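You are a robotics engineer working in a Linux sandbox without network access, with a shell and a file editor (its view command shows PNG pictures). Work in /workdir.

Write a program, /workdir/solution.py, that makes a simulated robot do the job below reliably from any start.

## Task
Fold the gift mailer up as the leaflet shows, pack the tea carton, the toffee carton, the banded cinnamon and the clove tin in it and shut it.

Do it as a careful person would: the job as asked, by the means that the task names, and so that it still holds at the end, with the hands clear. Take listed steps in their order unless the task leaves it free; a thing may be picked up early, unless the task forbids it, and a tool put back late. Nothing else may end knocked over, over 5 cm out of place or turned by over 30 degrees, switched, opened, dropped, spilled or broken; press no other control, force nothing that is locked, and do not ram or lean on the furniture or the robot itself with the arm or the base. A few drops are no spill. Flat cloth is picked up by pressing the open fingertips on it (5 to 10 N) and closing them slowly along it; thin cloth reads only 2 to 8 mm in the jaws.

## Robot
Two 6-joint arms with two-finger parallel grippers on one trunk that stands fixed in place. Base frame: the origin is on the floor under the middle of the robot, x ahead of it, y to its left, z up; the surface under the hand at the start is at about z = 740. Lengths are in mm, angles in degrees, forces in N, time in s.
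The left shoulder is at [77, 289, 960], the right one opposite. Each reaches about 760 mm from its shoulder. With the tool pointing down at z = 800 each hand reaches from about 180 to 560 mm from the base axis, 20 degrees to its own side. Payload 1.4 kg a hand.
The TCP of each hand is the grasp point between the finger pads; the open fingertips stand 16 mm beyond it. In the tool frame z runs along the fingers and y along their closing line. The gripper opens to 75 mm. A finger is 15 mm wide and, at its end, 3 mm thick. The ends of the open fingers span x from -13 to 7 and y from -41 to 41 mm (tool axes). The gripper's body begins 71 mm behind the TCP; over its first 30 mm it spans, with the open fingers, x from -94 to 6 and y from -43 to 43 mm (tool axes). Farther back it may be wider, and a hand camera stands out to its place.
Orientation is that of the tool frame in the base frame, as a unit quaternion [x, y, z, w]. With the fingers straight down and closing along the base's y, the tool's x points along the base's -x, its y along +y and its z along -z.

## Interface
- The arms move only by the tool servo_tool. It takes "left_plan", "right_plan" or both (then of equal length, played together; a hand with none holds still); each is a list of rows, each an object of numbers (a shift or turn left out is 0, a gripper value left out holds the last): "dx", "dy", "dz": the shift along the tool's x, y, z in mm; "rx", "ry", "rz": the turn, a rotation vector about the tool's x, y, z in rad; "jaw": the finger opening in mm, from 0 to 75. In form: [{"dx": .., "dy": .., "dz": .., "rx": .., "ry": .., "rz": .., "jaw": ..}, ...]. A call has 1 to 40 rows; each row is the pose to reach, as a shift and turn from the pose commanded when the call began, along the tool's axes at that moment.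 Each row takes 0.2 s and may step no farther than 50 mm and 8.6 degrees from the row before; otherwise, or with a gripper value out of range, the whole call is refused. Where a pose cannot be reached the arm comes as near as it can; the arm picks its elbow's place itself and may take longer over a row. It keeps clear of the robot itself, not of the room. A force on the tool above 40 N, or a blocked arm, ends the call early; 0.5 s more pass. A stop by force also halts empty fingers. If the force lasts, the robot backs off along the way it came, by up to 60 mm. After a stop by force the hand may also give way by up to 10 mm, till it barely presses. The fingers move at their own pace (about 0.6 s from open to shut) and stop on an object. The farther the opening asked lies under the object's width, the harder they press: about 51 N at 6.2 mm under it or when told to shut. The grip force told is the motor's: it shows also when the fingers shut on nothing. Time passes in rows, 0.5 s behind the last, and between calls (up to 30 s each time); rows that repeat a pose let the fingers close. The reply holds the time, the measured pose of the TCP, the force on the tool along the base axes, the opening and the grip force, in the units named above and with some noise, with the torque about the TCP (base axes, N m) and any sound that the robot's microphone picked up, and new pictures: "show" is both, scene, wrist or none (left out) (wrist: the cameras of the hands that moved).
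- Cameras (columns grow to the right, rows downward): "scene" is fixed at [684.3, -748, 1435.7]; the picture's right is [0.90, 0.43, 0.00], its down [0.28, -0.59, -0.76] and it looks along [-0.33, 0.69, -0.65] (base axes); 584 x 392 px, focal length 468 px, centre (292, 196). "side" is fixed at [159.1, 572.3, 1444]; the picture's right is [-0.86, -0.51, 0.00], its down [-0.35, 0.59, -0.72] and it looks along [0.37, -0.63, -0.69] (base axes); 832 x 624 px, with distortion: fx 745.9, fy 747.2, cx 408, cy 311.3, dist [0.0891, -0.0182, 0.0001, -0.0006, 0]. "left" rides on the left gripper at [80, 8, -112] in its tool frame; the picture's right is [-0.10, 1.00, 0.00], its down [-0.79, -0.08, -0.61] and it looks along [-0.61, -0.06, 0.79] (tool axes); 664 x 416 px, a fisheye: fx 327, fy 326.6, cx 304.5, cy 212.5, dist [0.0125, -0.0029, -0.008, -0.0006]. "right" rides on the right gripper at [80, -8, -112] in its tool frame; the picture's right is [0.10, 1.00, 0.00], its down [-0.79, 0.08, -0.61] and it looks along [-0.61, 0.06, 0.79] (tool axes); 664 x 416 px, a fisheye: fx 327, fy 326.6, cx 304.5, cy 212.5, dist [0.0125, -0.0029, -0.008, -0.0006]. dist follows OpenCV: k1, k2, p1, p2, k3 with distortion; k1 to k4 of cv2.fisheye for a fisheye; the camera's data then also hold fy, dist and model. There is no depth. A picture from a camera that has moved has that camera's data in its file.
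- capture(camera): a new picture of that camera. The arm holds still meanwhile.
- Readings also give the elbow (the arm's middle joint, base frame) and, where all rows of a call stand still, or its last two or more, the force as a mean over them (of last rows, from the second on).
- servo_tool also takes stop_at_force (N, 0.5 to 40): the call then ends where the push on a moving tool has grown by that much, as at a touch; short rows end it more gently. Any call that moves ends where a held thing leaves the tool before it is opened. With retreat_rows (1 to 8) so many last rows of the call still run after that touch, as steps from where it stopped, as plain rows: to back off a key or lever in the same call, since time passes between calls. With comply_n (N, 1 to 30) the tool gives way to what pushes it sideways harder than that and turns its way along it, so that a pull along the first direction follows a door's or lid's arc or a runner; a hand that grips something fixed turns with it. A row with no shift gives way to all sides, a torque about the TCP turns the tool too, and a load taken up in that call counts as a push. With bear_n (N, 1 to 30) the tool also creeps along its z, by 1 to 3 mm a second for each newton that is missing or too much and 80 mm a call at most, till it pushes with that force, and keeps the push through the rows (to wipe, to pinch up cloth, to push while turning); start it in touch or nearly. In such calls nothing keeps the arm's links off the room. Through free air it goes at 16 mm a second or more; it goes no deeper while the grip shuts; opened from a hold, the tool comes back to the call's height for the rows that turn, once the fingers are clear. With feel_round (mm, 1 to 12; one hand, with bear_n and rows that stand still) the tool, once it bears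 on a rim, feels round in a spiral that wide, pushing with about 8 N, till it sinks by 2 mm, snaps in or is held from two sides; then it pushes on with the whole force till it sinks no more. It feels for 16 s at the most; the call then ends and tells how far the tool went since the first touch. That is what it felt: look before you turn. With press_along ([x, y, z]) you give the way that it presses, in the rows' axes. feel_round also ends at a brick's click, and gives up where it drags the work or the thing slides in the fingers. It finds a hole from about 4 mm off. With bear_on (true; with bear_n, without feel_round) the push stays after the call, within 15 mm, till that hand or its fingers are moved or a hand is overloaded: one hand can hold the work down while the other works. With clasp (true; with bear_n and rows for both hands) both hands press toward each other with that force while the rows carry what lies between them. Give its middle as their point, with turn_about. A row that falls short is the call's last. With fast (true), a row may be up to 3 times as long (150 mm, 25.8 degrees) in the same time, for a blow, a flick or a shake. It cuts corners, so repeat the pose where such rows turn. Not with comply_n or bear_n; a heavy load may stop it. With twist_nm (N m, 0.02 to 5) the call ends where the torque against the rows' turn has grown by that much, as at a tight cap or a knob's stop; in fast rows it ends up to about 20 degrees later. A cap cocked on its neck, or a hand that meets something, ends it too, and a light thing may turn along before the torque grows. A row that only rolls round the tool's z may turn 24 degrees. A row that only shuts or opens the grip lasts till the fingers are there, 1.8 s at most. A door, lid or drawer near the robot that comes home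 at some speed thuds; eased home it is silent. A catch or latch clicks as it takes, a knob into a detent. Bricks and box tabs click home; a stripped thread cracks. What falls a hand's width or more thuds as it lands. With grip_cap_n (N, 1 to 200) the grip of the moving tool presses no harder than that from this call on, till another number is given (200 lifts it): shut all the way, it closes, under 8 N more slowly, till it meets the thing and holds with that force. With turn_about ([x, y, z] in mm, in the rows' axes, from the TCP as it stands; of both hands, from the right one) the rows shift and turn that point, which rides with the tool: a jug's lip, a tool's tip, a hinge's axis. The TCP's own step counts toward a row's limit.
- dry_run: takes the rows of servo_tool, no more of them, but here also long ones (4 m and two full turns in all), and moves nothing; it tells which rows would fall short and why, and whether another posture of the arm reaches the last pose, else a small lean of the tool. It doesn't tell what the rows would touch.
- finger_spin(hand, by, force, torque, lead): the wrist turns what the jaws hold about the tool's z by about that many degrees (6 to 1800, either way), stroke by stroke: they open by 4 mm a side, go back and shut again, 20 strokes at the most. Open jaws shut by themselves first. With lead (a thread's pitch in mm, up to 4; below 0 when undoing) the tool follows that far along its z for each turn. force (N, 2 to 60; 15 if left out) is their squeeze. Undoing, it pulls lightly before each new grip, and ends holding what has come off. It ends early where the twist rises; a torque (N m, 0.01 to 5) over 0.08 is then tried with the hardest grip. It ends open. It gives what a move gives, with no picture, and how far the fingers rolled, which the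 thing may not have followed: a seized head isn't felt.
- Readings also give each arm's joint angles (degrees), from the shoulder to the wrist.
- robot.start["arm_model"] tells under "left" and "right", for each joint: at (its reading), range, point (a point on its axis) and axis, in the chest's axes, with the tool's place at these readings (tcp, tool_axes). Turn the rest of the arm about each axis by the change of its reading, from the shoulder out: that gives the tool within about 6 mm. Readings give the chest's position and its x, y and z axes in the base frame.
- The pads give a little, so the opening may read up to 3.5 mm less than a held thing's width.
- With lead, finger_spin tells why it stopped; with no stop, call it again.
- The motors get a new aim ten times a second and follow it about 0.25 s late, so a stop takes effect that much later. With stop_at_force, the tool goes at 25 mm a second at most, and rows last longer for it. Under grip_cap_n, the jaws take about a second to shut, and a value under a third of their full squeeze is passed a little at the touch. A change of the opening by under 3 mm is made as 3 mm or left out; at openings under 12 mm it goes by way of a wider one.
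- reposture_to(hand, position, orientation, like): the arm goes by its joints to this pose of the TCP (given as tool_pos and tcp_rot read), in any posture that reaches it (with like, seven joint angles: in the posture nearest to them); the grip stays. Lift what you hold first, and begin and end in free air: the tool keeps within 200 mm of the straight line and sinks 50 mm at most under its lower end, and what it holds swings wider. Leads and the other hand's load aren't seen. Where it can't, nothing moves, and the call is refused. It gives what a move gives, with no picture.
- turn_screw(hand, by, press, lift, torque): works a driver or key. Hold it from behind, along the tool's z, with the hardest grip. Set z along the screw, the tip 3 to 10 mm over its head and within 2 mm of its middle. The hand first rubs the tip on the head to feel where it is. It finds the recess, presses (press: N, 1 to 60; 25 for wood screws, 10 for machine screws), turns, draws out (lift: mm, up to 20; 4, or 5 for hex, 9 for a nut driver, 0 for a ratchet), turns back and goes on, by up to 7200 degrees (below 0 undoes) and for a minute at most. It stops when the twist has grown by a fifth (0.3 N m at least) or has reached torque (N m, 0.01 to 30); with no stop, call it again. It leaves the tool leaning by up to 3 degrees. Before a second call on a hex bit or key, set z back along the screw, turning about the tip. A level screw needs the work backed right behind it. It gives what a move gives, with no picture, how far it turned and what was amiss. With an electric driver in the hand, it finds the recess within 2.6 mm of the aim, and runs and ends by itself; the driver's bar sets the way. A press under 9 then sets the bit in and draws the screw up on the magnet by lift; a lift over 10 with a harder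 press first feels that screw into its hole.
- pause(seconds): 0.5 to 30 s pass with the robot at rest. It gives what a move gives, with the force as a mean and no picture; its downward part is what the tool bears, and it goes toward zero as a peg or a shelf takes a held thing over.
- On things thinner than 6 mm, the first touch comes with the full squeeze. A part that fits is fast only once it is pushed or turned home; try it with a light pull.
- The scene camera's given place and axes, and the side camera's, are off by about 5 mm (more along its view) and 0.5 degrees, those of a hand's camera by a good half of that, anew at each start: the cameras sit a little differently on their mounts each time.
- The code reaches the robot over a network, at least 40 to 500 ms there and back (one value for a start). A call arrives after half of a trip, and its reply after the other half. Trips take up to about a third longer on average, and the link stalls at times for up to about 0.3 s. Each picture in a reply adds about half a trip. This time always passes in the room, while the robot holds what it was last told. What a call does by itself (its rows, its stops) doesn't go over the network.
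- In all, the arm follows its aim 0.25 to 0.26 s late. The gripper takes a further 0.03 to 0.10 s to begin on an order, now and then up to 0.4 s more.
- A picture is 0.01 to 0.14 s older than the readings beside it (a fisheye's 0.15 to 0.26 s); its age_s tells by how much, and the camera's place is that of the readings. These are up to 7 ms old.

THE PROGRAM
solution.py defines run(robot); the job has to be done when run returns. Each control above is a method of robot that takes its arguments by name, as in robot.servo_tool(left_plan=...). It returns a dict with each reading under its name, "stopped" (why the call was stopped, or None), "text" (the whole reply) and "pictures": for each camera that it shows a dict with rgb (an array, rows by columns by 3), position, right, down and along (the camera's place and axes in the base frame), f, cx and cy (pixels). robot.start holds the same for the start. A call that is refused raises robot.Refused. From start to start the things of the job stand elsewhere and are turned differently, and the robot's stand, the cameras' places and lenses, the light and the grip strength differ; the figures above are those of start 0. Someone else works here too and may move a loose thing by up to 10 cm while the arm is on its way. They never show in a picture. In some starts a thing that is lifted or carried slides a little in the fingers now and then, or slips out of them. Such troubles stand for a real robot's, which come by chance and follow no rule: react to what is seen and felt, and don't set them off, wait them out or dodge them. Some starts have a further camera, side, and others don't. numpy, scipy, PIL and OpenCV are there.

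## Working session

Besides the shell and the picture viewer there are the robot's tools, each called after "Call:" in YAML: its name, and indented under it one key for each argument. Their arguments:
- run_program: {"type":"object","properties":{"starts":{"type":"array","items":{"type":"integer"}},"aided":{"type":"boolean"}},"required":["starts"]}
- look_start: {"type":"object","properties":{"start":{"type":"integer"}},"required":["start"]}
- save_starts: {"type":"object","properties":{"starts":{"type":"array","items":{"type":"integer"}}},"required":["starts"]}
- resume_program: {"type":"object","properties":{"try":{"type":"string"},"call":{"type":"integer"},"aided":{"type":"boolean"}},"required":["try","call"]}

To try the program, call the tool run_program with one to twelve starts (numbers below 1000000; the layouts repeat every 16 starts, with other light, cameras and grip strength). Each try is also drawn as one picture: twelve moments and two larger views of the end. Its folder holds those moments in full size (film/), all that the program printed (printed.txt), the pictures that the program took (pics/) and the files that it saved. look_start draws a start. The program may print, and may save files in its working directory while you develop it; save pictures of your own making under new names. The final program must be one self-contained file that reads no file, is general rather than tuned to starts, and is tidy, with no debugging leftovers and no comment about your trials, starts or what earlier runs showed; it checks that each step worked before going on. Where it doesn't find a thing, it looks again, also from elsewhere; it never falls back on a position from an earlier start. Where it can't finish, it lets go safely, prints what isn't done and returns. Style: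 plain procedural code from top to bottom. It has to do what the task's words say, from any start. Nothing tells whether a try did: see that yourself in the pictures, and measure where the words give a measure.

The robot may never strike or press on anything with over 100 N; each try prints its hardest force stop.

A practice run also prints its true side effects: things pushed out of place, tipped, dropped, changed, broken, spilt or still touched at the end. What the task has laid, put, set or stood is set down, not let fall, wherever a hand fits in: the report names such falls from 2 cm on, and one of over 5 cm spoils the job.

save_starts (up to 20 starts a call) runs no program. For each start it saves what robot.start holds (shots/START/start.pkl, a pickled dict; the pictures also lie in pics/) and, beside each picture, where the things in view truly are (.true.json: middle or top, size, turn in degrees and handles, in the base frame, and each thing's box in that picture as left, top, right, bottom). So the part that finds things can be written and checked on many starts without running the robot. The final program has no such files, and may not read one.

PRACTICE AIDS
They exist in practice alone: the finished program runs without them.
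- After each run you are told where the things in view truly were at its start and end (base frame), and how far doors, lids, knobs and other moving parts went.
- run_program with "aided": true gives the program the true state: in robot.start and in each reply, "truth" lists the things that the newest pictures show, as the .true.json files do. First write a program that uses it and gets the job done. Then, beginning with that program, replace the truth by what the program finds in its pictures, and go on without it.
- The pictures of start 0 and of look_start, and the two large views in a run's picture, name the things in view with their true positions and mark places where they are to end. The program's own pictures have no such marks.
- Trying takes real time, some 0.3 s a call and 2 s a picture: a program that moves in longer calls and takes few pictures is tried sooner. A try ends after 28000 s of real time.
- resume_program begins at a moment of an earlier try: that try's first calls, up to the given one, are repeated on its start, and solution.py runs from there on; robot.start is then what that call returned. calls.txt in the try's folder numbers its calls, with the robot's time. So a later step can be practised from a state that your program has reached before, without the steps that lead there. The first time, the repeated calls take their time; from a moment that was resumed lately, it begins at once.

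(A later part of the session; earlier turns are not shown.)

```bash
cd /workdir && cat parts/20_see.py parts/30_move.py
```

```text
# ------------------------------------------------------------------ seeing

CARD_HUE = np.array([0.07, 0.085])
TABLE_HUE = np.array([-0.135, 0.015])
JOINT_PLAY = np.array([0.1, 0.12, 0.12, 0.25, 0.25, 0.25])
BACKLASH = np.array([0.17, 0.08, 0.06, 0.06, 0.1, 0.06])
belief = {}
arms = {}


def start_belief():
    build = [1, 1.5, 1.5, 2.5, 1.5, 1.5, 5, 5, 5, 3, 3, 0.7, 0.7]
    spread = np.r_[300, 300, 90, np.full(16, 0.2), build, build, JOINT_PLAY, JOINT_PLAY,
                   np.tile([2.5, 2.5, 4, 0.35, 0.35, 0.35], 2), np.tile([5, 5, 8, 0.5, 0.5, 0.5], 2)]
    belief.update(values=np.zeros(len(spread)), cover=np.diag(spread**2))


def assume(index, value, spread):
    """Forget what was known of some estimates and start them anew."""
    belief["values"][index] = value
    belief["cover"][index, :] = belief["cover"][:, index] = 0
    doubt(index, spread)


def doubt(index, spread):
    index = np.arange(len(belief["values"]))[index]
    belief["cover"][index, index] += np.square(spread)


def true_tool(hand, joints, values):
    """Where the tool really is: the joints' zeros, the arm's seat and its links are all off."""
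    error = values[BUILD[hand]]
    position, rot, points, axes = forward(hand, joints + error[:6] + values[PLAY[hand]])
    slides = np.vstack([X, Y, Z, unit(points[2] - points[1]), unit(points[3] - points[2])])
    seat = turn(X, error[11]) @ turn(Y, error[12])
    position = points[0] + seat @ (position + error[6:11] @ slides - points[0])
    return position, seat @ rot, points, axes, slides


def take_view(name, picture):
    """A picture with its hue, its masks of card and table, and the joints behind it."""
    rgb = gaussian_filter(picture["rgb"].astype(np.float32), (0.7, 0.7, 0))
    light = rgb.sum(axis=2) + 20
    hue = (rgb[..., :2] - rgb[..., 1:]) / light[..., None]
    card = (np.linalg.norm(hue - CARD_HUE, axis=2) < 0.045) & (light > 80)
    table = np.linalg.norm(hue - TABLE_HUE, axis=2) < 0.06
    view = dict(picture, name=name, hue=hue, light=light, card=card, table=table)
    if name in SIDE:
        arm = arms[name]
        view.update(read=forward(name, arm["read"]), joints=arm["read"] - arm["way"] * BACKLASH)
    return view


def true_camera(view, values):
    """A camera's place and axes, with the estimated errors taken out."""
    name = view["name"]
    eye, axes = np.array(view["position"]), np.c_[view["right"], view["down"], view["along"]]
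    if name in SIDE:
        position, rot = true_tool(name, view["joints"], values)[:2]
        change = rot @ view["read"][1].T
        eye, axes = position + change @ (eye - view["read"][0]), change @ axes
    error = values[MOUNT[name]]
    return eye + axes @ error[:3], axes @ Rotation.from_rotvec(np.radians(error[3:])).as_matrix()


def project(view, camera, points):
    local = (points - camera[0]) @ camera[1]
    radius = np.hypot(local[..., 0], local[..., 1]) + 1e-9
    angle = np.arctan2(radius, local[..., 2])
    k = view.get("dist", np.zeros(5))
    if view.get("model") == "fisheye":
        bent = np.minimum(angle, 1.3) * np.polyval(np.r_[k[::-1], 1], np.minimum(angle, 1.3)**2)
    else:
        bent = np.tan(np.minimum(angle, 0.9))
        bent = bent * (1 + k[0] * bent**2 + k[1] * bent**4)
    focal = np.array([view["f"], view.get("fy", view["f"])])
    return local[..., :2] * (bent / radius)[..., None] * focal + (view["cx"], view["cy"])


def read(image, pixels, order=1):
    return map_coordinates(image, [pixels[..., 1], pixels[..., 0]], order=order,
                           output=np.float32, cval=0)


def visible_edges(values, eye):
    """The mailer's edge points in sight: panel, place, way across, and what lies behind."""
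    frames = rots, shifts = panel_frames(values)
    rot = rots[EDGE_PANEL]
    points = np.einsum("nij,nj->ni", rot, EDGE_POINT) + shifts[EDGE_PANEL]
    normal, face = np.einsum("nij,nj->ni", rot, EDGE_NORMAL), rot[:, :, 2]
    ray = unit(points - eye)
    across = unit(np.cross(np.cross(face, normal), ray))
    across *= np.sign(dot(across, normal))[:, None]
    hidden = card_hits(frames, eye, points).min(axis=0) < dot(points - eye, ray) - 5
    free = np.isinf(card_hits(frames, eye, points + 4 * across).min(axis=0)) & ~EDGE_CREASE
    skin = np.where(free | (dot(normal, ray) > 0), np.sign(dot(across, face)), 0)
    skin = np.where(EDGE_CREASE, -np.sign(dot(face, ray)), skin)
    points = points + face * (skin * CARD / 2)[:, None]
    return EDGE_PANEL[~hidden], points[~hidden], across[~hidden], free[~hidden]


def match_edges(view, values, reach):
    """Find the edges within reach pixels of where they are expected; the misses are in mm."""
    camera = true_camera(view, values)
    panel, points, across, free = visible_edges(values, camera[0])
    pixels = project(view, camera, points)
    way = project(view, camera, points + across) - pixels
    scale = np.linalg.norm(way, axis=1) + 1e-9
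    steps = np.arange(-reach - 5, reach + 5.1, 0.5)
    lines = pixels[:, None] + steps[:, None] * unit(way)[:, None]
    card, table = read(view["card"], lines, 0), read(view["table"], lines, 0)
    inside = np.maximum(card[:, :-20], card[:, 4:-16])
    red = read(view["hue"][..., 0], lines)
    rim = (red[:, 7:-13] - red[:, 13:-7]) * inside * np.maximum(table[:, 20:], table[:, 16:-4])
    shade = np.log(read(view["light"], lines) + 1)
    line = gaussian_filter1d(np.abs(shade[:, 8:-12] - shade[:, 12:-8]), 3, axis=1)
    line *= inside * np.maximum(card[:, 20:], card[:, 16:-4]) * (reach <= 6)
    strength = np.where(free[:, None], rim / 0.07, line / 0.04)
    best = strength.argmax(axis=1)
    near = np.abs(np.arange(strength.shape[1]) - best[:, None]) <= 4
    weight = near * np.maximum(strength - 0.6 * strength.max(axis=1, keepdims=True), 0)
    miss = weight @ steps[10:-10] / (weight.sum(axis=1) + 1e-9) / scale
    found = (strength.max(axis=1) > 1) & (best > 0) & (best < strength.shape[1] - 1)
    noise = np.where(free, 0.4, 1.2) + 1 / scale
    return panel[found], points[found], across[found], miss[found], noise[found], scale[found]


def sensitivity(view, values, points, across, panel=None):
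    """How far the points seem to shift across their edges for a unit of each estimate."""
    def lever(point, axis):
        return np.radians(dot(across, np.cross(axis, points - point)))

    name = view["name"]
    table = np.zeros((len(points), len(values)))
    eye, axes = true_camera(view, values)
    table[:, MOUNT[name]] = -np.c_[across @ axes, np.transpose([lever(eye, a) for a in axes.T])]
    if panel is None:
        return table
    if name in SIDE:
        pivots, axes, slides = true_tool(name, view["joints"], values)[2:]
        table[:, PLAY[name]] = -np.transpose([lever(*joint) for joint in zip(pivots, axes)])
        table[:, BUILD[name]] = np.c_[table[:, PLAY[name]], -across @ slides.T,
                                      -lever(pivots[0], X), -lever(pivots[0], Y)]
    rots, shifts = panel_frames(values)
    table[:, PLACE] = np.c_[across[:, :2], lever(shifts[0], Z)]
    chain = panel.copy()
    while chain.max(initial=0) > 0:
        for number in np.unique(chain[chain > 0]):
            out, crease = PANELS[NAMES[number]][1:3]
            swing = lever(rots[number] @ out * crease + shifts[number],
                          rots[number] @ np.cross(out, Z))
            table[chain == number, CREASE[NAMES[number]]] = swing[chain == number]
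        chain = np.where(chain > 0, np.take(PARENTS, chain), 0)
    return table


def fit_views(views, reaches=(20, 12, 6, 4, 3, 3)):
    """Improve the belief by the edges in these views."""
    prior, values = np.linalg.inv(belief["cover"]), belief["values"].copy()
    for reach in reaches:
        found = [match_edges(view, values, reach) for view in views]
        table = np.vstack([sensitivity(view, values, points, across, panel)
                           for view, (panel, points, across, *_) in zip(views, found)])
        miss, noise, scale = (np.concatenate(column) for column in list(zip(*found))[3:])
        step = np.zeros(len(values))
        for width in (reach / 2, reach / 4, reach / 5):
            weight = 1 / (1 + ((miss - table @ step) * scale / width)**2) / (2 * noise)**2
            known = prior + table.T @ (table * weight[:, None])
            step = np.linalg.solve(known, table.T @ (weight * miss)
                                   + prior @ (belief["values"] - values))
        values += step
    belief.update(values=values, cover=np.linalg.inv(known))
    return len(miss), np.median(np.abs(miss - table @ step) * scale)


def measure(table, miss, noise):
    """Improve the belief by measurements with these sensitivities."""
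    cover = belief["cover"]
    gain = cover @ table.T @ np.linalg.inv(table @ cover @ table.T + noise**2 * np.eye(len(miss)))
    belief.update(values=belief["values"] + gain @ miss, cover=cover - gain @ table @ cover)


def find_fingertip(brightness, pixel):
    """The middle of the topmost part of the dark finger near a pixel."""
    column, row = np.int32(pixel) - (28, 32)
    patch = brightness[row:row + 58, column:column + 57].astype(float)
    dark, light = np.percentile(patch[-8:], 10), np.percentile(patch[:24], 25)
    share = np.clip((light - patch) / (light - dark + 1e-6) * 2 - 0.5, 0, 1)
    solid = cv2.morphologyEx(np.uint8(share > 0.5), cv2.MORPH_OPEN, np.ones((3, 3)))
    count, labels = cv2.connectedComponents(solid)
    if count < 2 or light < dark + 25:
        return None
    finger = labels == np.bincount(labels[-1], minlength=count)[1:].argmax() + 1
    if finger[:3].any() or not 120 < finger.sum() < 1600:
        return None
    share *= cv2.dilate(np.uint8(finger), np.ones((5, 5)))
    above = np.cumsum(share.sum(axis=1)) - share.sum(axis=1)
    share *= np.clip((30 - above) / (share.sum(axis=1) + 1e-6), 0, 1)[:, None]
    return np.tensordot(np.indices(share.shape)[::-1], share) / share.sum() + (column, row)


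def fit_fingertips(views):
    """Learn how a hand's camera sits from the open fingertips, which are dark in all its views."""
    view, values = views[-1], belief["values"]
    brightness = np.max([view["rgb"] for view in views], axis=(0, 3))
    position, rot = true_tool(view["name"], view["joints"], values)[:2]
    camera = true_camera(view, values)
    tables, misses = [], []
    for point in position + np.array([[5, -38.9, 15], [5, 38.9, 15]]) @ rot.T:
        pixel = project(view, camera, point)
        seen = find_fingertip(brightness, pixel)
        if seen is None:
            return False
        across = aim(point - camera[0], camera[1][:, 0]).T[:2]
        misses.append(np.linalg.solve((project(view, camera, point + across) - pixel).T,
                                      seen - pixel))
        tables.append(sensitivity(view, values, np.array([point, point]), across))
    measure(np.vstack(tables), np.concatenate(misses), 0.3)
    return True


# ------------------------------------------------------------------ moving
# The joints are soft, so a push is made by commanding each joint as much
# beyond its place as its spring needs to give the torque.

STIFFNESS = np.radians([80, 80, 80, 10, 10, 10.0])
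FRICTION = np.array([0.3, 0.85, 0.5, 0.55, 0.35, 0.45]) + BACKLASH
TIP = np.array([-1.5, 0, 16])
NO_FORCE = np.zeros(3)


class Trouble(Exception):
    """A step could not be done as planned."""


def note_readings(reply):
    for hand, arm in arms.items():
        if hand + "_joint angles" in reply:
            arm["read"] = np.delete(np.array(reply[hand + "_joint angles"], float), 2)
        if hand + "_grip_width" in reply:
            arm["width"] = reply[hand + "_grip_width"]


def rest_where_read(hand):
    arm = arms[hand]
    arm.update(sent=arm["read"], planned=arm["read"], way=np.zeros(6), force=NO_FORCE,
               torque=np.zeros(6))


def aim(along, camera_side):
    """Tool axes with the fingers along one way and the hand's camera toward another."""
    z = unit(along)
    x = unit(camera_side - z * dot(camera_side, z))
    return np.c_[x, np.cross(z, x), z]


def where(hand, point=TIP, which="read"):
    """The place of a point of the tool, and the tool's axes."""
    arm = arms[hand]
    joints = arm[which] - (arm["way"] * BACKLASH if which == "read" else 0)
    position, rot = true_tool(hand, joints, belief["values"])[:2]
    return position + rot @ point, rot


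def solve(hand, place, rot, point=TIP):
    """The joint readings that bring a point of the tool to a place, and the room left."""
    goal = position = place - rot @ point
    asked = rot
    for _ in range(3):
        got, got_rot = true_tool(hand, inverse(hand, position, asked)[0], belief["values"])[:2]
        position, asked = position + goal - got, rot @ got_rot.T @ asked
    return inverse(hand, position, asked)


def reach(hand, place, rot, point=TIP):
    """The joints for a pose; at the end of the arm's range the fingers point a little outward."""
    axis = unit(np.cross(place - forward(hand, JOINT_ZERO)[2][0], Z))
    for pitch in range(0, 31, 2):
        joints, room = solve(hand, place, turn(axis, pitch) @ rot, point)
        if room > 3:
            return joints
    raise Trouble(f"the {hand} hand cannot reach {np.round(place)}")


def command(hand, joints, force=NO_FORCE, point=TIP):
    """What to send so that the arm rests at these joints and pushes with this force."""
    arm = arms[hand]
    position, rot, pivots, axes = forward(hand, joints)
    torque = np.cross(axes, position + rot @ point - pivots) @ force / 1000
    way = np.clip(arm["way"] + (joints - arm["planned"]) / 0.1, -1, 1)
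    arm.update(planned=joints, way=way, force=force, torque=torque)
    return np.clip(joints + way * FRICTION + torque / STIFFNESS, JOINT_LOW + 0.5, JOINT_HIGH - 0.5)


def path(hand, *stops, point=TIP, step=25):
    """Commands for straight moves through stops of (place, axes) or (place, axes, force)."""
    legs = []
    place, rot = where(hand, point, "planned")
    force = arms[hand]["force"]
    for stop in stops:
        goal, goal_rot, goal_force = (*stop, NO_FORCE)[:3]
        swing = Rotation.from_matrix(goal_rot @ rot.T).as_rotvec()
        count = 1 + int(max(np.linalg.norm(goal - place) / step, np.linalg.norm(swing) / 0.09,
                            np.linalg.norm(goal_force - force) / 2.5))
        for part in np.arange(1, count + 1) / count:
            joints = reach(hand, place + (goal - place) * part,
                           Rotation.from_rotvec(swing * part).as_matrix() @ rot, point)
            legs.append((joints, force + (goal_force - force) * part))
        place, rot, force = goal, goal_rot, goal_force
    return [command(hand, joints, force, point) for joints, force in legs]


def swing_path(hand, joints):
    """Commands that take the arm by its joints to another posture."""
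    start = arms[hand]["planned"]
    count = 1 + int(np.abs(joints - start).max() / 6)
    return [command(hand, start + (joints - start) * part)
            for part in np.arange(1, count + 1) / count]


def gap(hand, start, end):
    """The shift and turn between two commands, along the tool's axes at the first."""
    (a, a_rot), (b, b_rot) = forward(hand, start)[:2], forward(hand, end)[:2]
    return np.r_[a_rot.T @ (b - a), Rotation.from_matrix(a_rot.T @ b_rot).as_rotvec()]


def short_rows(plans):
    """The hands' commands side by side, with rows put in between where a step is too long."""
    rows = [{hand: arms[hand]["sent"] for hand in plans}]
    for number in range(max(len(plan) for plan in plans.values())):
        last = rows[-1]
        row = {hand: plan[min(number, len(plan) - 1)] for hand, plan in plans.items()}
        gaps = np.array([gap(hand, last[hand], row[hand]) for hand in plans])
        parts = 1 + int(max(np.linalg.norm(gaps[:, :3], axis=1).max() / 42,
                            np.linalg.norm(gaps[:, 3:], axis=1).max() / 0.135))
        rows += [{hand: last[hand] + (row[hand] - last[hand]) * (part + 1) / parts
                  for hand in plans} for part in range(parts)]
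    return rows[1:]


def send(robot, plans, jaws=None, settle=1, patience=4, **options):
    """Play the hands' commands together.

    Card that yields between the fingers reads as a thing lost from them. That stop slackens
    both arms, so they take up their commands again, as many times as patience allows.
    """
    moving, rows = list(plans), short_rows(plans)
    rows += rows[-1:] * settle
    for hand, jaw in (jaws or {}).items():
        arms[hand]["jaw"] = jaw
    while rows:
        calls = {hand + "_plan": [
            dict(zip(("dx", "dy", "dz", "rx", "ry", "rz"),
                     gap(hand, arms[hand]["sent"], row[hand]).tolist()), jaw=float(arms[hand]["jaw"]))
            for row in rows[:40]] for hand in rows[0]}
        reply = robot.servo_tool(**calls, **options)
        note_readings(reply)
        stop = re.search(r"row (\d+) \((\w+) hand\)(.*left the tool)?", reply["stopped"] or "")
        if stop and patience and (stop[3] or stop[2] not in moving):
            patience -= 1
            rest = rows[min(int(stop[1]), 40, len(rows)) - 1:]
            plans = {hand: [row.get(hand, arm["sent"]) for row in rest] for hand, arm in arms.items()}
            for hand, arm in arms.items():
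                arm["sent"] = arm["read"]
                plans[hand][:1] = np.linspace(arm["read"], plans[hand][0], 6)[1:]
            rows = short_rows(plans)
        elif reply["stopped"] or "short" in reply["text"]:
            for hand in arms if reply["stopped"] else rows[0]:
                rest_where_read(hand)
            raise Trouble(f"a move ended early ({reply['stopped'] or 'out of reach'})")
        else:
            for hand, joints in rows[:40][-1].items():
                arms[hand]["sent"] = joints
            rows = rows[40:]


def move(robot, hand, *stops, point=TIP, step=25, jaw=None, **options):
    jaws = None if jaw is None else {hand: jaw}
    send(robot, {hand: path(hand, *stops, point=point, step=step)}, jaws, **options)


def follow(robot, hand, stops, point=TIP, most=8):
    """Go through stops of (place, axes, force, opening), making up for each lag by more force."""
    extra = N.get('extra',NO_FORCE)
    for place, rot, force, jaw in stops:
        move(robot, hand, (place, rot, force + extra), point=point, step=12, jaw=jaw)
        position, rot, pivots, axes = forward(hand, arms[hand]["read"])
        lever = np.cross(axes, position + rot @ point - pivots)
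        give = lever.T @ (lever / STIFFNESS[:, None]) * np.radians(1) / 1000
        extra = extra + 0.7 * np.linalg.solve(give, place - where(hand, point)[0])
        extra *= min(1, most / np.linalg.norm(extra));N['extra']=extra


def set_jaws(robot, hand, jaw, cap=200):
    send(robot, {hand: [arms[hand]["sent"]] * 5}, {hand: jaw}, grip_cap_n=cap)
    return arms[hand]["width"]


def at(x, y, z):
    """A place in the mailer's axes, z counted from the table."""
    return np.r_[belief["values"][:2], TABLE] + toward(x, y, z)


def toward(x, y, z):
    return turn(Z, belief["values"][2]) @ (x, y, z)


def on(panel, point, angles=None):
    """Where a point of the flat blank is now, or would be with some creases at other angles."""
    values = belief["values"].copy()
    for crease, angle in (angles or {}).items():
        values[CREASE[crease]] = angle
    rots, shifts = panel_frames(values)
    return rots[NAMES.index(panel)] @ point + shifts[NAMES.index(panel)]


def tool(along, camera_side):
    """Tool axes from two ways in the mailer's axes."""
    return aim(toward(*along), toward(*camera_side))


def fingertip(hand, rot, way):
    """The tip, in the tool's axes, of the finger that stands farther along a way."""
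    return TIP + Y * np.sign(rot[:, 1] @ way) * (arms[hand]["width"] / 2 + 1.2)


def photograph(robot, name):
    reply = robot.capture(camera=name)
    note_readings(reply)
    return take_view(name, reply["pictures"][name])


def look(robot, *names, reaches=(20, 12, 6, 4, 3, 3)):
    views = [photograph(robot, name) for name in names]
    for name in set(names) & set(SIDE):
        assume(PLAY[name], 0, JOINT_PLAY)
    fit_views(views, reaches)
    return views
```

```bash
cd /workdir && cat parts/50_fold.py; echo ------; cat /tmp/old_side.py
```

```text
# ----------------------------------------------------------------- folding

DWELL = 10


def hold_down(robot, hand, place, rot, force, jaw):
    move(robot, hand, (place + 60 * Z, rot), (place + 12 * Z, rot), jaw=jaw, step=35)
    move(robot, hand, (place, rot), (place, rot, -force * Z), step=8)


def lift_off(robot, hand, height=60, jaw=None):
    place, rot = where(hand, which="planned")
    move(robot, hand, (place, rot), (place + height * Z, rot), jaw=jaw)


def peel(robot, hand, panel, edge, rot, angle, squeeze, bear, gap):
    """Raise a flat panel: one finger bears behind its crease, the other rolls its edge up."""
    out = toward(*PANELS[panel][1])
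    hinge = np.cross(out, Z)
    rot = turn(hinge, -2) @ rot
    move(robot, hand, (on(panel, edge) - (37.5 - gap) * out + 25 * Z, rot), jaw=75, step=35, settle=2)
    look(robot, hand)
    place = on(panel, edge) - (37.5 - gap) * out
    move(robot, hand, (place, rot), (place, rot, -12 * Z), step=10)
    point = fingertip(hand, rot, -out)
    place, rot = where(hand, point);dbg(robot,hand,'12N',out)
    press = -bear * Z
    move(robot, hand, (place, rot, press), (place, turn(hinge, -1) @ rot, press), point=point)
    dbg(robot,hand,'25N',out)
    width = set_jaws(robot, hand, 50, cap=squeeze);dbg(robot,hand,'shut',out)
    point = fingertip(hand, rot, -out)
    place, rot = where(hand, point)
    stops = [(place, turn(hinge, part) @ rot, press) for part in np.linspace(0, angle, 16)]
    move(robot, hand, *stops, point=point);dbg(robot,hand,'rolled',out)
    place, rot = stops[-1][:2]
    set_jaws(robot, hand, 75)
    move(robot, hand, (place, rot), (place + 15 * Z + 5 * out, rot), (place + 70 * Z, turn(hinge, -angle) @ rot),
         point=point)
    return width


def against(crease, panel, spot, angle, rot, moment):
    """A stop that holds a crease at an angle by a spot of a panel, against a moment in N mm."""
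    place = on(panel, spot, {crease: angle})
    way = on(panel, spot, {crease: angle + 1}) - place
    return place, rot, way * np.radians(moment) / dot(way, way)


def steps(first, last, step=9):
    return np.linspace(first, last, 2 + int(abs(last - first) / step))


def rest_after(angle):
    """Where a crease springs back to from its farthest fold."""
    return 0.55 * angle - 4


def fold_front(robot):
    """Grip the front wall, tip the base up by it to crease the back wall, then overfold it."""
    hold_down(robot, "left", at(83, 60, CARD), tool((-0.05, -0.4, -1), (0, 1, 0)), 14, 0)

    def grip(angle, tip=0):
        hinge, axis = at(56.5, 0, CARD / 2), toward(0, 1, 0)
        place = on("front", (-91, -40, 0), {"front": angle})
        return (hinge + turn(axis, tip) @ (place - hinge),
                turn(axis, angle + tip - 90) @ tool((0, 0.8, -1), (0, -1, 0)))

    place, rot = grip(60)
    move(robot, "right", (place + toward(-22, 0, 50), rot), (place + toward(-22, 0, 0), rot),
         (place, rot), jaw=75, step=15)
    width = set_jaws(robot, "right", 0, cap=30)
    tips = [grip(60 - 0.45 * tip, tip) for tip in np.linspace(0, 75, 11)]
    move(robot, "right", *tips, *tips[:4:-1])
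    lift_off(robot, "left", 130)
    move(robot, "right", *tips[4::-1])
    hold_down(robot, "left", at(36, 60, CARD), tool((0.03, -0.55, -1), (0, 1, 0)), 17, 0)
    doubt(PLACE, (8, 8, 3))
    assume(CREASE["front"], 57, 5)
    assume(CREASE["back"], 23, 6)
    look(robot, "left", "right")
    move(robot, "right", *[(*grip(angle), -3 * Z) for angle in steps(60, 128, 7)], grip(128))
    rot = grip(128)[1]
    set_jaws(robot, "right", 20)
    point = fingertip("right", rot, toward(-1, 0, 0))

    def stop(angle, moment):
        return against("front", "front", (-103, -40, -3), angle, rot, moment)

    place = stop(146, 0)[0]
    move(robot, "right", stop(126, 240), stop(136, 280), (place, rot, toward(3, 0, -8)),
         (place, rot, toward(5.5, 0, -18)), point=point, step=5)
    robot.pause(seconds=DWELL)
    peek(robot,'right','front max')
    move(robot, "right", *[stop(angle, 0) for angle in steps(142, 125)], point=point, step=12)
    stops = [(stop(angle, 0)[0], grip(angle)[1]) for angle in steps(120, 80)]
    move(robot, "right", *stops, point=point, jaw=35)
    lift_off(robot, "right", 70)
    return width


def between(value, table):
    """Read off a table of {value: point} by straight lines."""
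    return np.array([np.interp(value, list(table), column) for column in zip(*table.values())])


def fold_back(robot):
    """Sweep the lid up from behind: first with the base held, then on with a side wall held."""
    def stop(angle, moment):
        along = between(angle, {20: (0.5, 0.75, -0.45), 45: (0.25, 0.88, -0.4),
                                75: (-0.1, 0.95, -0.28), 100: (-0.2, 0.85, -0.45),
                                135: (0, 0.75, -0.65)})
        spot = between(angle, {20: (250, -88, -7), 70: (242, -85, -7), 85: (205, -85, -9),
                               110: (136, -85, -13), 146: (131, -85, -15)})
        return against("back", "back", spot, angle, tool(along, (-1, 0, 0)), moment)

    point, start = TIP - 27 * Z, belief["values"][CREASE["back"]] - 4
    place, rot, _ = stop(start, 0)
    move(robot, "right", (at(30, -200, 130), rot), (place - 60 * rot[:, 2] + toward(-20, -30, 15), rot),
         (place - 45 * rot[:, 2], rot), (place, rot), point=point, jaw=0)
    move(robot, "right", *[stop(angle, 220) for angle in steps(start, 70)], point=point, step=15)
    robot.pause(seconds=3)
    move(robot, "right", *[stop(angle, 0) for angle in steps(65, 30)], point=point)
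    lift_off(robot, "left", 90)
    hold_down(robot, "left", at(0, 205, CARD), tool((0, -0.7, -1), (0, 1, 0)), 20, 75)
    move(robot, "right", *[stop(angle, 220) for angle in steps(30, 105, 5)], point=point, step=15)
    place, rot, _ = stop(146, 0)
    move(robot, "right", *[stop(angle, 220) for angle in steps(105, 146, 3)],
         (place, rot, toward(-4.5, 0, -13.5)), point=point, step=15)
    robot.pause(seconds=DWELL)
    peek(robot, "scene",'back max')
    place, rot, _ = stop(72, 0)
    move(robot, "right", *[stop(angle, 0) for angle in steps(142, 72, 6)],
         (place + toward(-10, -70, 10), stop(30, 0)[1]), point=point)
    return stop


def hold_side(robot, hand):
    """Bear on a side that lies flat; two fingertips, set apart, also keep it from turning."""
    side = SIDE[hand]
    hold_down(robot, hand, at(-4, 153 * side, CARD), tool((0, -0.5 * side, -1), (0, side, 0)), 18, 45)


def hold_front(robot, hand):
    """Grip the front wall, set it upright and bear down on it."""
    side = SIDE[hand]
    rot = tool((0, -0.7 * side, -1), (0, side, 0))
    place = at(-56.5, 48 * side, 43)
    move(robot, hand, (place + toward(-5, 60 * side, 85), rot), (place + toward(-4, 0, 0), rot),
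         jaw=45, step=30)
    width = set_jaws(robot, hand, 0, cap=35)
    move(robot, hand, (place, rot), (place, rot, -13 * Z))
    return width


def withdraw(robot, hand, jaw=None):
    """Take a hand up and out to its own side, where its camera sees the mailer."""
    side = SIDE[hand]
    place, rot = where(hand, which="planned")
    move(robot, hand, (place, rot), (place + 10 * Z - 80 * rot[:, 2], rot),
         (at(-25, 190 * side, 150), tool((0.2, -0.35 * side, -1), (-0.5, side, 0))), jaw=jaw, step=35)


def ear_tool(hand, wall, angle):
    poses = {"front": {0: (0.45, -0.58, -0.8, -0.3, 1, 0), 90: (0.15, -0.7, -0.7, -0.25, 1, 0),
                       150: (0.05, -0.65, -0.72, -0.15, 1, 0)},
             "back": {10: (-0.1, -0.75, -0.65, -1, 0, 0), 50: (0.3, -0.72, -0.65, -1, 0, 0),
                      90: (0.8, -0.65, -0.65, -1, 0, 0), 150: (1, -0.6, -0.68, -1, 0, 0)}}[wall]
    return tool(*between(angle, poses).reshape(2, 3) * (1, SIDE[hand], 1))


def fold_ear(robot, hand, wall):
    """Push an ear round, low down so that its wall stays put, and hold it there to set."""
    side, ear, end = SIDE[hand], f"{hand} {wall} ear", 1 if wall == "back" else -1

    def stop(angle, moment):
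        return against(ear, ear, (79 * end, 136 * side, -5), angle, ear_tool(hand, wall, angle),
                       moment)

    start = belief["values"][CREASE[ear]]
    place, rot, _ = stop(start - 32, 0)
    move(robot, hand, (place + toward(0, 75 * side, 75), rot),
         (place + toward(0, 20 * side, 15), rot), jaw=0, step=35)
    move(robot, hand, (place, rot), *[stop(angle, 65) for angle in steps(start, 152, 8)], step=10)
    robot.pause(seconds=DWELL)

    rot = stop(120, 0)[1]
    stops = [(stop(angle, 0)[0], rot) for angle in steps(135, 80, 15)]
    move(robot, hand, *stops, (stops[-1][0] + toward(-10, 65 * side, 60), rot))


def stand_lid_up(robot, hand):
    """Push the back wall upright by the tuck flap; its crease's friction then keeps it there."""
    side = SIDE[hand]
    rot = tool((0.15, -0.8 * side, -0.6), (-1, 0, 0))

    def stop(angle, moment):
        return against("back", "back", (262, 68 * side, -9), angle, rot, moment)

    start = belief["values"][CREASE["back"]] - 7
    place = stop(start, 0)[0]
    move(robot, hand, (at(20, 175 * side, 250), rot), (place - 75 * rot[:, 2], rot), (place, rot),
         jaw=0, step=35)
    move(robot, hand, *[stop(angle, 90) for angle in steps(start, 93, 3)], step=12)
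    place = stop(83, 0)[0]
    move(robot, hand, (place, rot), (place - 75 * rot[:, 2], rot), (at(0, 175 * side, 250), rot))


def side_tool(hand, lean, pitch=0.55):
    """Fingers that close across a side wall, leaning out from the mailer by so many degrees."""
    return turn(toward(SIDE[hand], 0, 0), -lean) @ tool((pitch, 0, -1), (-1, 0, 0))


def roll_side(robot, hand):
    """Lift a side upright, roll its end over the ears and squeeze its tabs into their slots.

    The upper finger draws away from the creases as it pushes, so that both of them bend.
    The lower one backs the outer wall.
    """
    side = SIDE[hand]

    def stop(outer, top, inner, lever, force, low=0):
        angles = {f"{hand} outer": outer, f"{hand} top": top, f"{hand} inner": inner}
        over = on(f"{hand} inner", (0, (173 + lever) * side, -3), angles)
        span = on(f"{hand} outer", (0, (103.2 + low) * side, -3), angles) - over
        way = np.radians(outer + top + inner + 72)
        push = force * toward(0, side * np.cos(way), np.sin(way))
        if not low:
            return over, side_tool(hand, 55), push, 0
        lean = np.degrees(np.arctan2(-span[2], span @ toward(0, side, 0)))
        inward = toward(0, -side, 0)
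        return (over + span / 2, side_tool(hand, lean), push[2] * Z + max(push @ inward, 3) * inward,
                np.linalg.norm(span) - 3)

    rot = side_tool(hand, 55)
    move(robot, hand, (at(0, 262 * side, 90), rot), (at(0, 252 * side, 22), rot), jaw=0, step=35)
    move(robot, hand, (at(0, 245 * side, 8), rot), (at(0, 217 * side, 8), rot),
         *[stop(outer, 4, 31, 38, 1.4)[:3] for outer in (0, 15, 30, 45, 60)],
         stop(75, 4, 33, 28, 1.5)[:3], stop(87, 5, 36, 20, 2)[:3], step=10)
    peek(robot,'scene','lifted')
    for st in [
        stop(90, 10, 48, 20, 5), stop(90, 25, 50, 22, 5, 48), stop(90, 42, 50, 25, 4.7, 48),
        stop(90, 60, 50, 29, 4.3, 46), stop(90, 78, 52, 33, 4, 42), stop(90, 92, 58, 38, 3.6, 34)]:
        follow(robot, hand, [st]);peek(robot,'scene')
    move(robot, hand, (at(0, 100 * side, 24), side_tool(hand, 0), toward(0, -2 * side, 0)), jaw=0,
         grip_cap_n=30, settle=6)
    return arms[hand]["width"]
------
def side_pose(hand, outer, bend):
    top = np.interp(bend, (50, 110, 180), (2, 12, 90))
    return {f"{hand} outer": outer, f"{hand} top": top, f"{hand} inner": bend - top}


def side_tool(hand, lean, pitch=0.55):
    """Fingers that close across a side wall, leaning out from the mailer by so many degrees."""
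    return turn(toward(SIDE[hand], 0, 0), -lean) @ tool((pitch, 0, -1), (-1, 0, 0))


def crease_side(robot, hand):
    """Grip a side's raised end and bend its creases, so that it stands up as a hook."""
    side = SIDE[hand]

    def grip(outer, bend):
        return (on(f"{hand} inner", (0, 206 * side, 0), side_pose(hand, outer, bend)),
                side_tool(hand, 90 - outer - bend))

    place, rot = grip(0, 58)
    move(robot, hand, (place + toward(0, 22 * side, 50), rot), jaw=75, step=35)
    move(robot, hand, (place + toward(0, 22 * side, 0), rot), (place, rot), step=12)
    rep('at',hand)
    width = set_jaws(robot, hand, 0, cap=30)
    rep('gripped',hand)
    move(robot, hand, *[grip(0, bend) for bend in steps(58, 112)], step=12)
    rep('bent',hand)
    move(robot, hand, *[grip(outer, 112 - outer) for outer in steps(0, 62, 6)], step=12)
    rep('lifted',hand)
    move(robot, hand, *[grip(outer, 53) for outer in steps(60, 33)], step=12)
    set_jaws(robot, hand, 40)
    place, rot = grip(33, 53)
    move(robot, hand, (place - 60 * rot[:, 2], rot))
    return width


def roll_side(robot, hand):
    """Straddle a side's hook, push it upright, roll it over the ears and squeeze it home."""
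    side = SIDE[hand]

    def straddle(outer, bend, low, push):
        angles = side_pose(hand, outer, bend)
        back = on(f"{hand} outer", (0, (103.2 + low) * side, -3), angles)
        over = on(f"{hand} inner", (0, 211 * side, -3), angles)
        span = over - back
        lean = np.degrees(np.arctan2(span[2], -span @ toward(0, side, 0)))
        rot, jaw = side_tool(hand, min(lean, 62)), np.linalg.norm(span) - 3
        return (over + rot[:, 1] * np.sign(rot[:, 1] @ -span) * (jaw + 3) / 2, rot,
                toward(0, -side * push[0], push[1]), jaw)

    place, rot, _, jaw = straddle(22, 50, 50, (0, 0))
    move(robot, hand, (place + toward(0, 55 * side, 70), rot), (place + toward(0, 35 * side, 10), rot), jaw=jaw)
    follow(robot, hand, [
        straddle(35, 58, 50, (0, 0)), straddle(50, 60, 50, (1, 0.5)), straddle(65, 62, 50, (2, 0.5)),
        straddle(78, 65, 50, (3, 0)), straddle(88, 72, 48, (3.5, -0.5)), straddle(90, 90, 45, (3.5, -2)),
        straddle(90, 110, 42, (3.5, -2.5)), straddle(90, 130, 36, (3.5, -2)), straddle(90, 150, 30, (3.5, -1.5))])
    photograph(robot, "scene")
    place = at(0, 100 * side, 26)
    move(robot, hand, (place, side_tool(hand, 0), toward(0, -3 * side, -3)), jaw=0, grip_cap_n=25, settle=5)
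    photograph(robot, "scene")
    follow(robot, hand, [(place - 3 * Z, side_tool(hand, 0), toward(0, -3 * side, -10), 0)] * 2)
```

```bash
cd /workdir && cat D.py; echo -----; cat F.py; echo ----; cat solution.py; cat show.py last.sh
```

```text
# dev harness: wraps the robot, logs, checks clearances, saves state
import glob,pickle,signal,time,os
for _f in sorted(glob.glob('/workdir/parts/[0-8]*.py')):exec(compile(open(_f).read(),_f,'exec'))
from scipy.ndimage import distance_transform_edt
from scipy.spatial import cKDTree
np.set_printoptions(precision=1,suppress=True,linewidth=200)
LOG=open('log.txt','w');T={};N={'calls':0,'pics':0,'clock':0}
def say(*a):print(*a,file=LOG,flush=True)
ALIAS={'front':'front wall','back':'back wall','tuck':'tuck flap','outer':'outer wall','top':'wall top','inner':'inner wall','wing':'lid wing'}
def tname(n):return 'gift mailer '+' '.join(n.split()[:-1]+[ALIAS.get(n.split()[-1],n.split()[-1])])
def short(n):return n if ' ' not in n else ''.join(w[0] for w in n.split())
def truth(est=False):
    if 'gift mailer' not in T:return 'est '+str(belief['values'][:3])+' '.join(f"{short(n)}={belief['values'][i]:.0f}" for n,i in CREASE.items() if abs(belief['values'][i])>1.5)
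    m=T['gift mailer'];v=belief['values']
    s=f"[{m['centre'][0]:.0f} {m['centre'][1]:.0f} {wrap(m['yaw']+90):.0f}"+(f" t{m['tilt']}" if m['tilt'] else '')+']'+(str(v[:3]) if est else '')
    b=T.get(tname('back'))
    for n in('left back ear','right back ear'):
        t=T.get(tname(n))
        if t and t['n']==N['calls'] and not(b and b['n']==N['calls']) and t['centre'][2]>745:
            p=turn(Z,-wrap(m['yaw']+90))@(np.array(t['centre'])-m['centre']);o=(np.sin(np.radians(t['now']))*26);c=np.array([56.5-p[0],p[2]])
            b=T[tname('back')]=dict(n=N['calls'],now=wrap(180-np.degrees(np.arctan2(c[1],c[0])+np.arctan2(o,30.5))))
    for n,i in CREASE.items():
        t=T.get(tname(n))
        if t and (abs(t['now'])>1.5 or est and abs(v[i])>1.5):s+=f" {short(n)}={t['now']:.0f}"+('' if t['n']==N['calls'] else '?')+(f"/{v[i]:.0f}" if est else '')
    return s
def local(p):return turn(Z,-belief['values'][2])@(p-at(0,0,0))
def push(h,pt=TIP):
    a=arms[h];p,R,ps,ax=forward(h,a['read']);J=np.cross(ax,p+R@pt-ps)/1000;w=1/(FRICTION*STIFFNESS)
    return turn(Z,-belief['values'][2])@np.linalg.lstsq(J*w[:,None],(a['sent']-a['read']-.7*a['way']*FRICTION)*STIFFNESS*w,rcond=None)[0]
def rep(tag,h=None,pt=TIP):
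    say(tag,*([h[0],local(where(h,pt)[0]),'F',push(h,pt),'w',arms[h]['width']] if h else []),truth())
DIST=[distance_transform_edt(BLANK[::2,::2]!=k).astype(np.float32) for k in range(len(NAMES))]
def cloud(h,q,jaw):
    P=[]
    for d in np.arange(0,88,7.):
        x0=np.interp(d,[0,56,66,87],[-8,-55,-85,-94]);t=np.interp(d,[0,25,76,87],[2.5,5,24,5])
        for x in np.linspace(x0,6,int((6-x0)/10)+2):
            P+=[(x,s*(jaw/2+y),16-d,0,d>20) for s in(1,-1) for y in(0,t)]
    P+=[(x,y,z,0,2) for x in np.linspace(-94,6,9) for y in np.linspace(-43,43,8) for z in(-71,-101)]
    P+=[(-44,0,z,33,2) for z in(-110,-130,-150,-170)]+[(90,8*SIDE[h],-122,22,3)]+[(x,0,-135,7,3) for x in(0,20,40,60)]+[(x,y,-106,4,2) for x in(-60,-44,-28) for y in(-47,47)]
    P=np.array(P,float);p,R,ps,ax,_=true_tool(h,q,belief['values']);W=np.c_[p+P[:,:3]@R.T,P[:,3:]]
    for a,b,r in((5,3,36),(3,2,32)):W=np.r_[W,[np.r_[ps[a]+(ps[b]-ps[a])*t,r,4] for t in np.linspace(0,1,5 if a==5 else 9)]]
    f=unit(np.cross(ax[3],ps[4]-ps[3]))*SIDE[h]*-1*(1 if h=='right' else -1)
    f=f*np.sign(f@forward(h,np.r_[q[:4],90,0])[1][:,0])*-1
    for t in(45,65,85):
        for a in range(0,360,45):W=np.r_[W,[np.r_[ps[4]+f*t+26*(np.cos(a/57.3)*ax[3]+np.sin(a/57.3)*np.cross(f,ax[3])),5,5]]]
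    return W
PART=['tip','finger','body','cam','arm','motor']
def clearance(h,q,jaw,values=None):
    W=cloud(h,q,jaw);W=W[W[:,4]>0];rots,sh=panel_frames(belief['values'] if values is None else values);out=[]
    for k,n in enumerate(NAMES):
        f=(W[:,:3]-sh[k])@rots[k];c=np.clip(np.round(f[:,:2]+300),0,599).astype(int)
        d=np.hypot(DIST[k][c[:,1],c[:,0]],f[:,2])-W[:,3]-1.4;i=d.argmin();out.append((d[i],PART[int(W[i,4])],n))
    d=W[:,2]-W[:,3]-TABLE;i=d.argmin();out.append((d[i],PART[int(W[i,4])],'table'))
    d=np.hypot(np.maximum(W[:,0]-130,0),np.maximum(np.abs(W[:,2]-878)-15,0))-W[:,3];i=d.argmin();out.append((d[i],PART[int(W[i,4])],'plate'))
    return out
def apart(ql,qr):
    a,b=cloud('left',ql,arms['left']['jaw']),cloud('right',qr,arms['right']['jaw'])
    return (np.linalg.norm(a[:,None,:3]-b[None,:,:3],axis=2)-a[:,None,3]-b[None,:,3]).min()
class Wrap:
    def __init__(s,r):s.r=r;s.start=r.start;s.Refused=r.Refused;s.note(r.start)
    def note(s,r):
        N['clock']=r.get('clock',N['clock'])
        for t in r.get('truth',[]):T[t['name']]=dict(t,n=N['calls'])
        return r
    def __getattr__(s,k):
        def f(**kw):
            r=getattr(s.r,k)(**kw);N['calls']+=1
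            big={h[0]:(r[h+'_force'],np.round(arms[h]['force']).tolist()) for h in SIDE if h+'_force' in r and np.linalg.norm(r[h+'_force'])>N.get('big',32)}
            if big:say('      force',k[:5],big)
            if 'left the tool' in (r['stopped'] or ''):say('   (lost)')
            elif r['stopped'] or 'short' in r['text']:say('!!',k,r['stopped'],' | '.join(l for l in r['text'].split('\n') if not l.startswith(('left_','right_','chest','clock')))[:500])
            for l in r['text'].split('\n'):
                if 'sound' in l or 'click' in l or 'heard' in l:say('   ~~',l[:200])
            if r['stopped'] and 'left the tool' not in r['stopped']:
                for h in SIDE:
                    if h+'_joint angles' in r:
                        q=np.delete(np.array(r[h+'_joint angles'],float),2);p,R=true_tool(h,q,belief['values'])[:2];say('   at',h,local(p+R@TIP),'q',q,'F',r[h+'_force'],[(round(c[0]),)+c[1:] for c in sorted(clearance(h,q,arms[h]['width']))[:3]])
            return s.note(r)
        return f
def begin(robot,state=None,limit=900):
    signal.alarm(limit)
    if state:
        st=pickle.load(open(state if state[0]=='/' else glob.glob(f'/workdir/runs/{state}.pkl')[0],'rb'))
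        arms.update(st[0]);belief.update(st[1]);T.update(st[2]);N.update(st[3])
        if len(st)>4 and 'room' in globals():room.update(st[4])
    robot=Wrap(robot)
    if not state:
        start_belief()
        for h in SIDE:arms[h]=dict(jaw=75.)
        note_readings(robot.start)
        for h in SIDE:rest_where_read(h)
    return robot
def save(name):
    pickle.dump((arms,belief,T,N,globals().get('room',{})),open(name+'.pkl','wb'));say('SAVED',name,'call',N['calls'],'t',N['clock'],truth(True))
def overlay(view,reach=3):
    v=belief['values'];cam=true_camera(view,v);im=(255*(view['rgb'][...,::-1]/255.)**.8).astype(np.uint8).copy()
    pn,p,a,fr=visible_edges(v,cam[0])
    for q in project(view,cam,p):cv2.circle(im,tuple(np.int32(q*4+.5)),2,(0,0,255),-1,shift=2)
    pn,p,a,ms,ns,sc=match_edges(view,v,reach)
    for q,m in zip(project(view,cam,p),ms*sc):cv2.circle(im,tuple(np.int32(q*4+.5)),3,(0,255,0) if abs(m)<1.2 else (0,255,255),-1,shift=2)
    return im
_fit=fit_views
def fit_views(views,*a,**k):
    st=pickle.dumps((belief,arms,T));r=_fit(views,*a,**k)
    for v in views:
        if 'id' not in v:
            N['pics']+=1;v['id']=N['pics']
            pickle.dump(({k:w for k,w in v.items() if k not in('hue','light','card','table')},st),open(f"v{v['id']:03d}.pk",'wb'))
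        cv2.imwrite(f"o{v['id']:03d}_{v['name']}.jpg",overlay(v))
    say('  fit',[f"{v['id']}{v['name'][:2]}" for v in views],r[0],round(r[1],2),truth(True));return r
def from_truth():
    m=T['gift mailer'];assume(PLACE,[*m['centre'][:2],wrap(m['yaw']+90)],np.array([3,3,1]))

_move=move
def move(robot,hand,*a,**k):
    _move(robot,hand,*a,**k)
    if N.get('verbose',1):rep('   mv '+str(local(a[-1][0])),hand,k.get('point',TIP))
def jd(h):
    a=arms[h];say('      dq',h[0],np.round(a['sent']-a['read']-.7*a['way']*FRICTION,2),'tau',np.round(100*(a['sent']-a['read']-.7*a['way']*FRICTION)*STIFFNESS),'q',a['read'])

def peek(robot,cam,tag=''):
    v=photograph(robot,cam);rep(tag,cam if cam in SIDE else None);return v
def tell(*names):
    for n,i in CREASE.items():
        t=T.get(tname(n))
        if t and t['n']>=N['calls']-3 and (not names or n in names or short(n) in names):assume(i,t['now'],2.)

def dbg(robot,h,tag,out):
    if not N.get('dbg'):return
    photograph(robot,h);R=where(h)[1]
    say(tag,'in',local(where(h,fingertip(h,R,-out))[0]),'out',local(where(h,fingertip(h,R,out))[0]),'w',arms[h]['width'],'F',push(h),truth())
-----
# offline kinematic stand-in for the robot: logs reach and clearances
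import sys,os;sys.path.insert(0,'/workdir');os.chdir('/tmp')
import D
from D import *
D.LOG=sys.stdout
REC=[];N['verbose']=0
_cmd=D.command
def command(hand,joints,force=NO_FORCE,point=TIP):
    c=_cmd(hand,joints,force,point);PL[c.tobytes()]=joints;return c
PL={};D.command=command
def send(robot,plans,jaws=None,settle=1,**o):
    n=max(map(len,plans.values()))
    for i in range(n):
        for h,p in plans.items():
            a=arms[h];c=p[min(i,len(p)-1)];a['sent']=c;a['read']=PL.get(c.tobytes(),a['read']);a['jaw']=(jaws or {}).get(h,a['jaw']);a['width']=a['jaw'] if 'grip_cap_n' not in o or o['grip_cap_n']>100 else robot.width(h,a['jaw'])
        for h in plans:
            q=arms[h]['read'];r=np.minimum(q-JOINT_LOW,JOINT_HIGH-q);rs=np.minimum(arms[h]['sent']-JOINT_LOW,JOINT_HIGH-arms[h]['sent'])
            REC.append((h,r.min(),r.argmin()+1,robot.clear and clearance(h,q,arms[h]['width'])[:-1]+[clearance(h,arms[h]['sent'],75)[-1]],robot.clear and min(apart(arms['left']['read'],arms['right']['read']),apart(arms['left']['sent'],arms['right']['sent']))))
    robot.rows+=n+settle;robot.calls+=1
D.send=send
def look(robot,*names,**k):robot.pics+=len(names);return []
D.look=look;D.photograph=lambda *a:None
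class Fake:
    def __init__(s,x,y,yaw,clear=True,**cr):
        s.rows=s.calls=s.pics=0;s.clear=clear;start_belief();belief['values'][:3]=x,y,yaw;REC.clear()
        for n,a in cr.items():
            for k in CREASE:
                if short(k)==n:belief['values'][CREASE[k]]=a
        for h,g in SIDE.items():
            q=inverse(h,np.array([300,280*g,950.]),TOOL_DOWN)[0];arms[h]=dict(jaw=75.,width=75.,read=q);rest_where_read(h)
    def width(s,h,j):return 66 if j==50 else max(j,2.5)
def report(tag,skip=(),lim=12):
    for h in SIDE:
        R=[r for r in REC if r[0]==h]
        if not R:continue
        m=min(R,key=lambda r:r[1]);s=f'{tag} {h[0]} n={len(R)} room {m[1]:.0f}(J{m[2]})'
        if R[0][3]:
            s+=f' apart {min(r[4] for r in R):.0f}'
            for k in range(len(R[0][3])):
                i=min(range(len(R)),key=lambda i:R[i][3][k][0]);d,p,n=R[i][3][k]
                if d<(45 if n=='plate' else lim) and short(n) not in skip:s+=f' | {short(n)} {p} {d:.0f}@{i}'
        print(s)
    REC.clear()

def cr(**k):
    for n,a in k.items():
        for c in CREASE:
            if short(c)==n:belief['values'][CREASE[c]]=a

D.rep=lambda *a:None
def near(h,stop,pt=TIP,jaw=0,n=4):
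    q=solve(h,*stop[:2],pt)[0];return ' '.join(f'{short(c[2])}:{c[1]}{c[0]:.0f}' for c in sorted(clearance(h,q,jaw))[:n])

D.peek=lambda *a:None
Fake.pause=lambda s,seconds:None
def rate(h,place,rot,pt=TIP,jaw=0,skip=(),values=None,other=True,cap=25):
    q,room=solve(h,place,rot,pt)
    if room<4:return -99,'room'
    c=[(d-(25 if n=="plate" else 0),p,n) for d,p,n in clearance(h,q,jaw,values) if short(n) not in skip and not(n=="table" and p=="finger" and d>5)]
    c.append((room*2,'room','room'))
    if other:
        o=arms[OTHER[h]]['read'];j=arms[h]['jaw'];arms[h]['jaw']=jaw;c.append((apart(*((q,o) if h=='left' else (o,q)))-10,'arm','arm'));arms[h]['jaw']=j
    m=min(c);return m[0],f'{short(m[2])}:{m[1]}'
def scan(h,place,alongs,cams,n=5,**k):
    R=[(*rate(h,place,tool(a,c),**k),a,c) for a in alongs for c in cams]
    for r in sorted(R,key=lambda r:-r[0])[:n]:print('   ',round(r[0]),r[1],np.round(r[2],2).tolist(),np.round(r[3],2).tolist())
def vals(**k):
    v=belief['values'].copy()
    for n,a in k.items():
        for c in CREASE:
            if short(c)==n:v[CREASE[c]]=a
    return v
----
import sys; sys.path.insert(0,'/workdir')
from D import *
def run(robot):
    robot=begin(robot,'048_start4/e',limit=1500);N['verbose']=0
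    try:
        h='right'
        withdraw(robot,'left');look(robot,'left');rep(('hold',hold_front(robot,'left')),'left');assume(CREASE['front'],90,2)
        stand_lid_up(robot,h);withdraw(robot,h);assume(CREASE['back'],87,5);doubt(PLACE,(2,2,1));look(robot,h)
        save('f');N['verbose']=1
        rep(('roll',roll_side(robot,h)),h);peek(robot,'scene');save('g')
        set_jaws(robot,h,35);peek(robot,'scene');withdraw(robot,h);peek(robot,'scene');peek(robot,h)
    except Trouble as e:say('TROUBLE',e)
import sys,glob,cv2,numpy as np
# usage: show.py RUN(or -1) cols name...   names: pics ids or film ids (f03)
d=sorted(glob.glob('/workdir/runs/*'))[int(sys.argv[1])] if sys.argv[1][0]=='-' else glob.glob(f'/workdir/runs/{sys.argv[1]}*')[0]
cols=int(sys.argv[2]);fs=[]
allp=sorted(glob.glob(d+'/pics/*.png'))
for n in sys.argv[3:]:
    if n[0]=='f':fs+=sorted(glob.glob(d+f'/film/{n[1:]}*.png'))
    elif n[0]=='L':fs+=allp[-int(n[1:]):]
    elif n[0]=='D':fs+=sorted(glob.glob(d+f'/{n[1:]}*.jpg'))
    else:fs+=sorted(glob.glob(d+f'/pics/{n}*.png'))
W=min(664,1992//cols);H=W*416//664;ims=[]
for f in fs:
    im=cv2.imread(f);k=min(W/im.shape[1],H/im.shape[0]);im=cv2.resize(im,None,fx=k,fy=k,interpolation=cv2.INTER_AREA);im=(255*(im/255.)**.8).astype(np.uint8)
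    c=np.zeros((H,W,3),np.uint8);c[:im.shape[0],:im.shape[1]]=im[:H,:W];cv2.putText(c,f.split('/')[-1][:-4],(3,14),0,.5,(0,255,255),1);ims.append(c)
while len(ims)%cols:ims.append(ims[0]*0)
cv2.imwrite('/tmp/g.png',np.vstack([np.hstack(ims[i:i+cols]) for i in range(0,len(ims),cols)]))
d=$(ls -d /workdir/runs/* | tail -1); echo $d; cat $d/log.txt | cut -c1-220 | tail -${1:-80}
```

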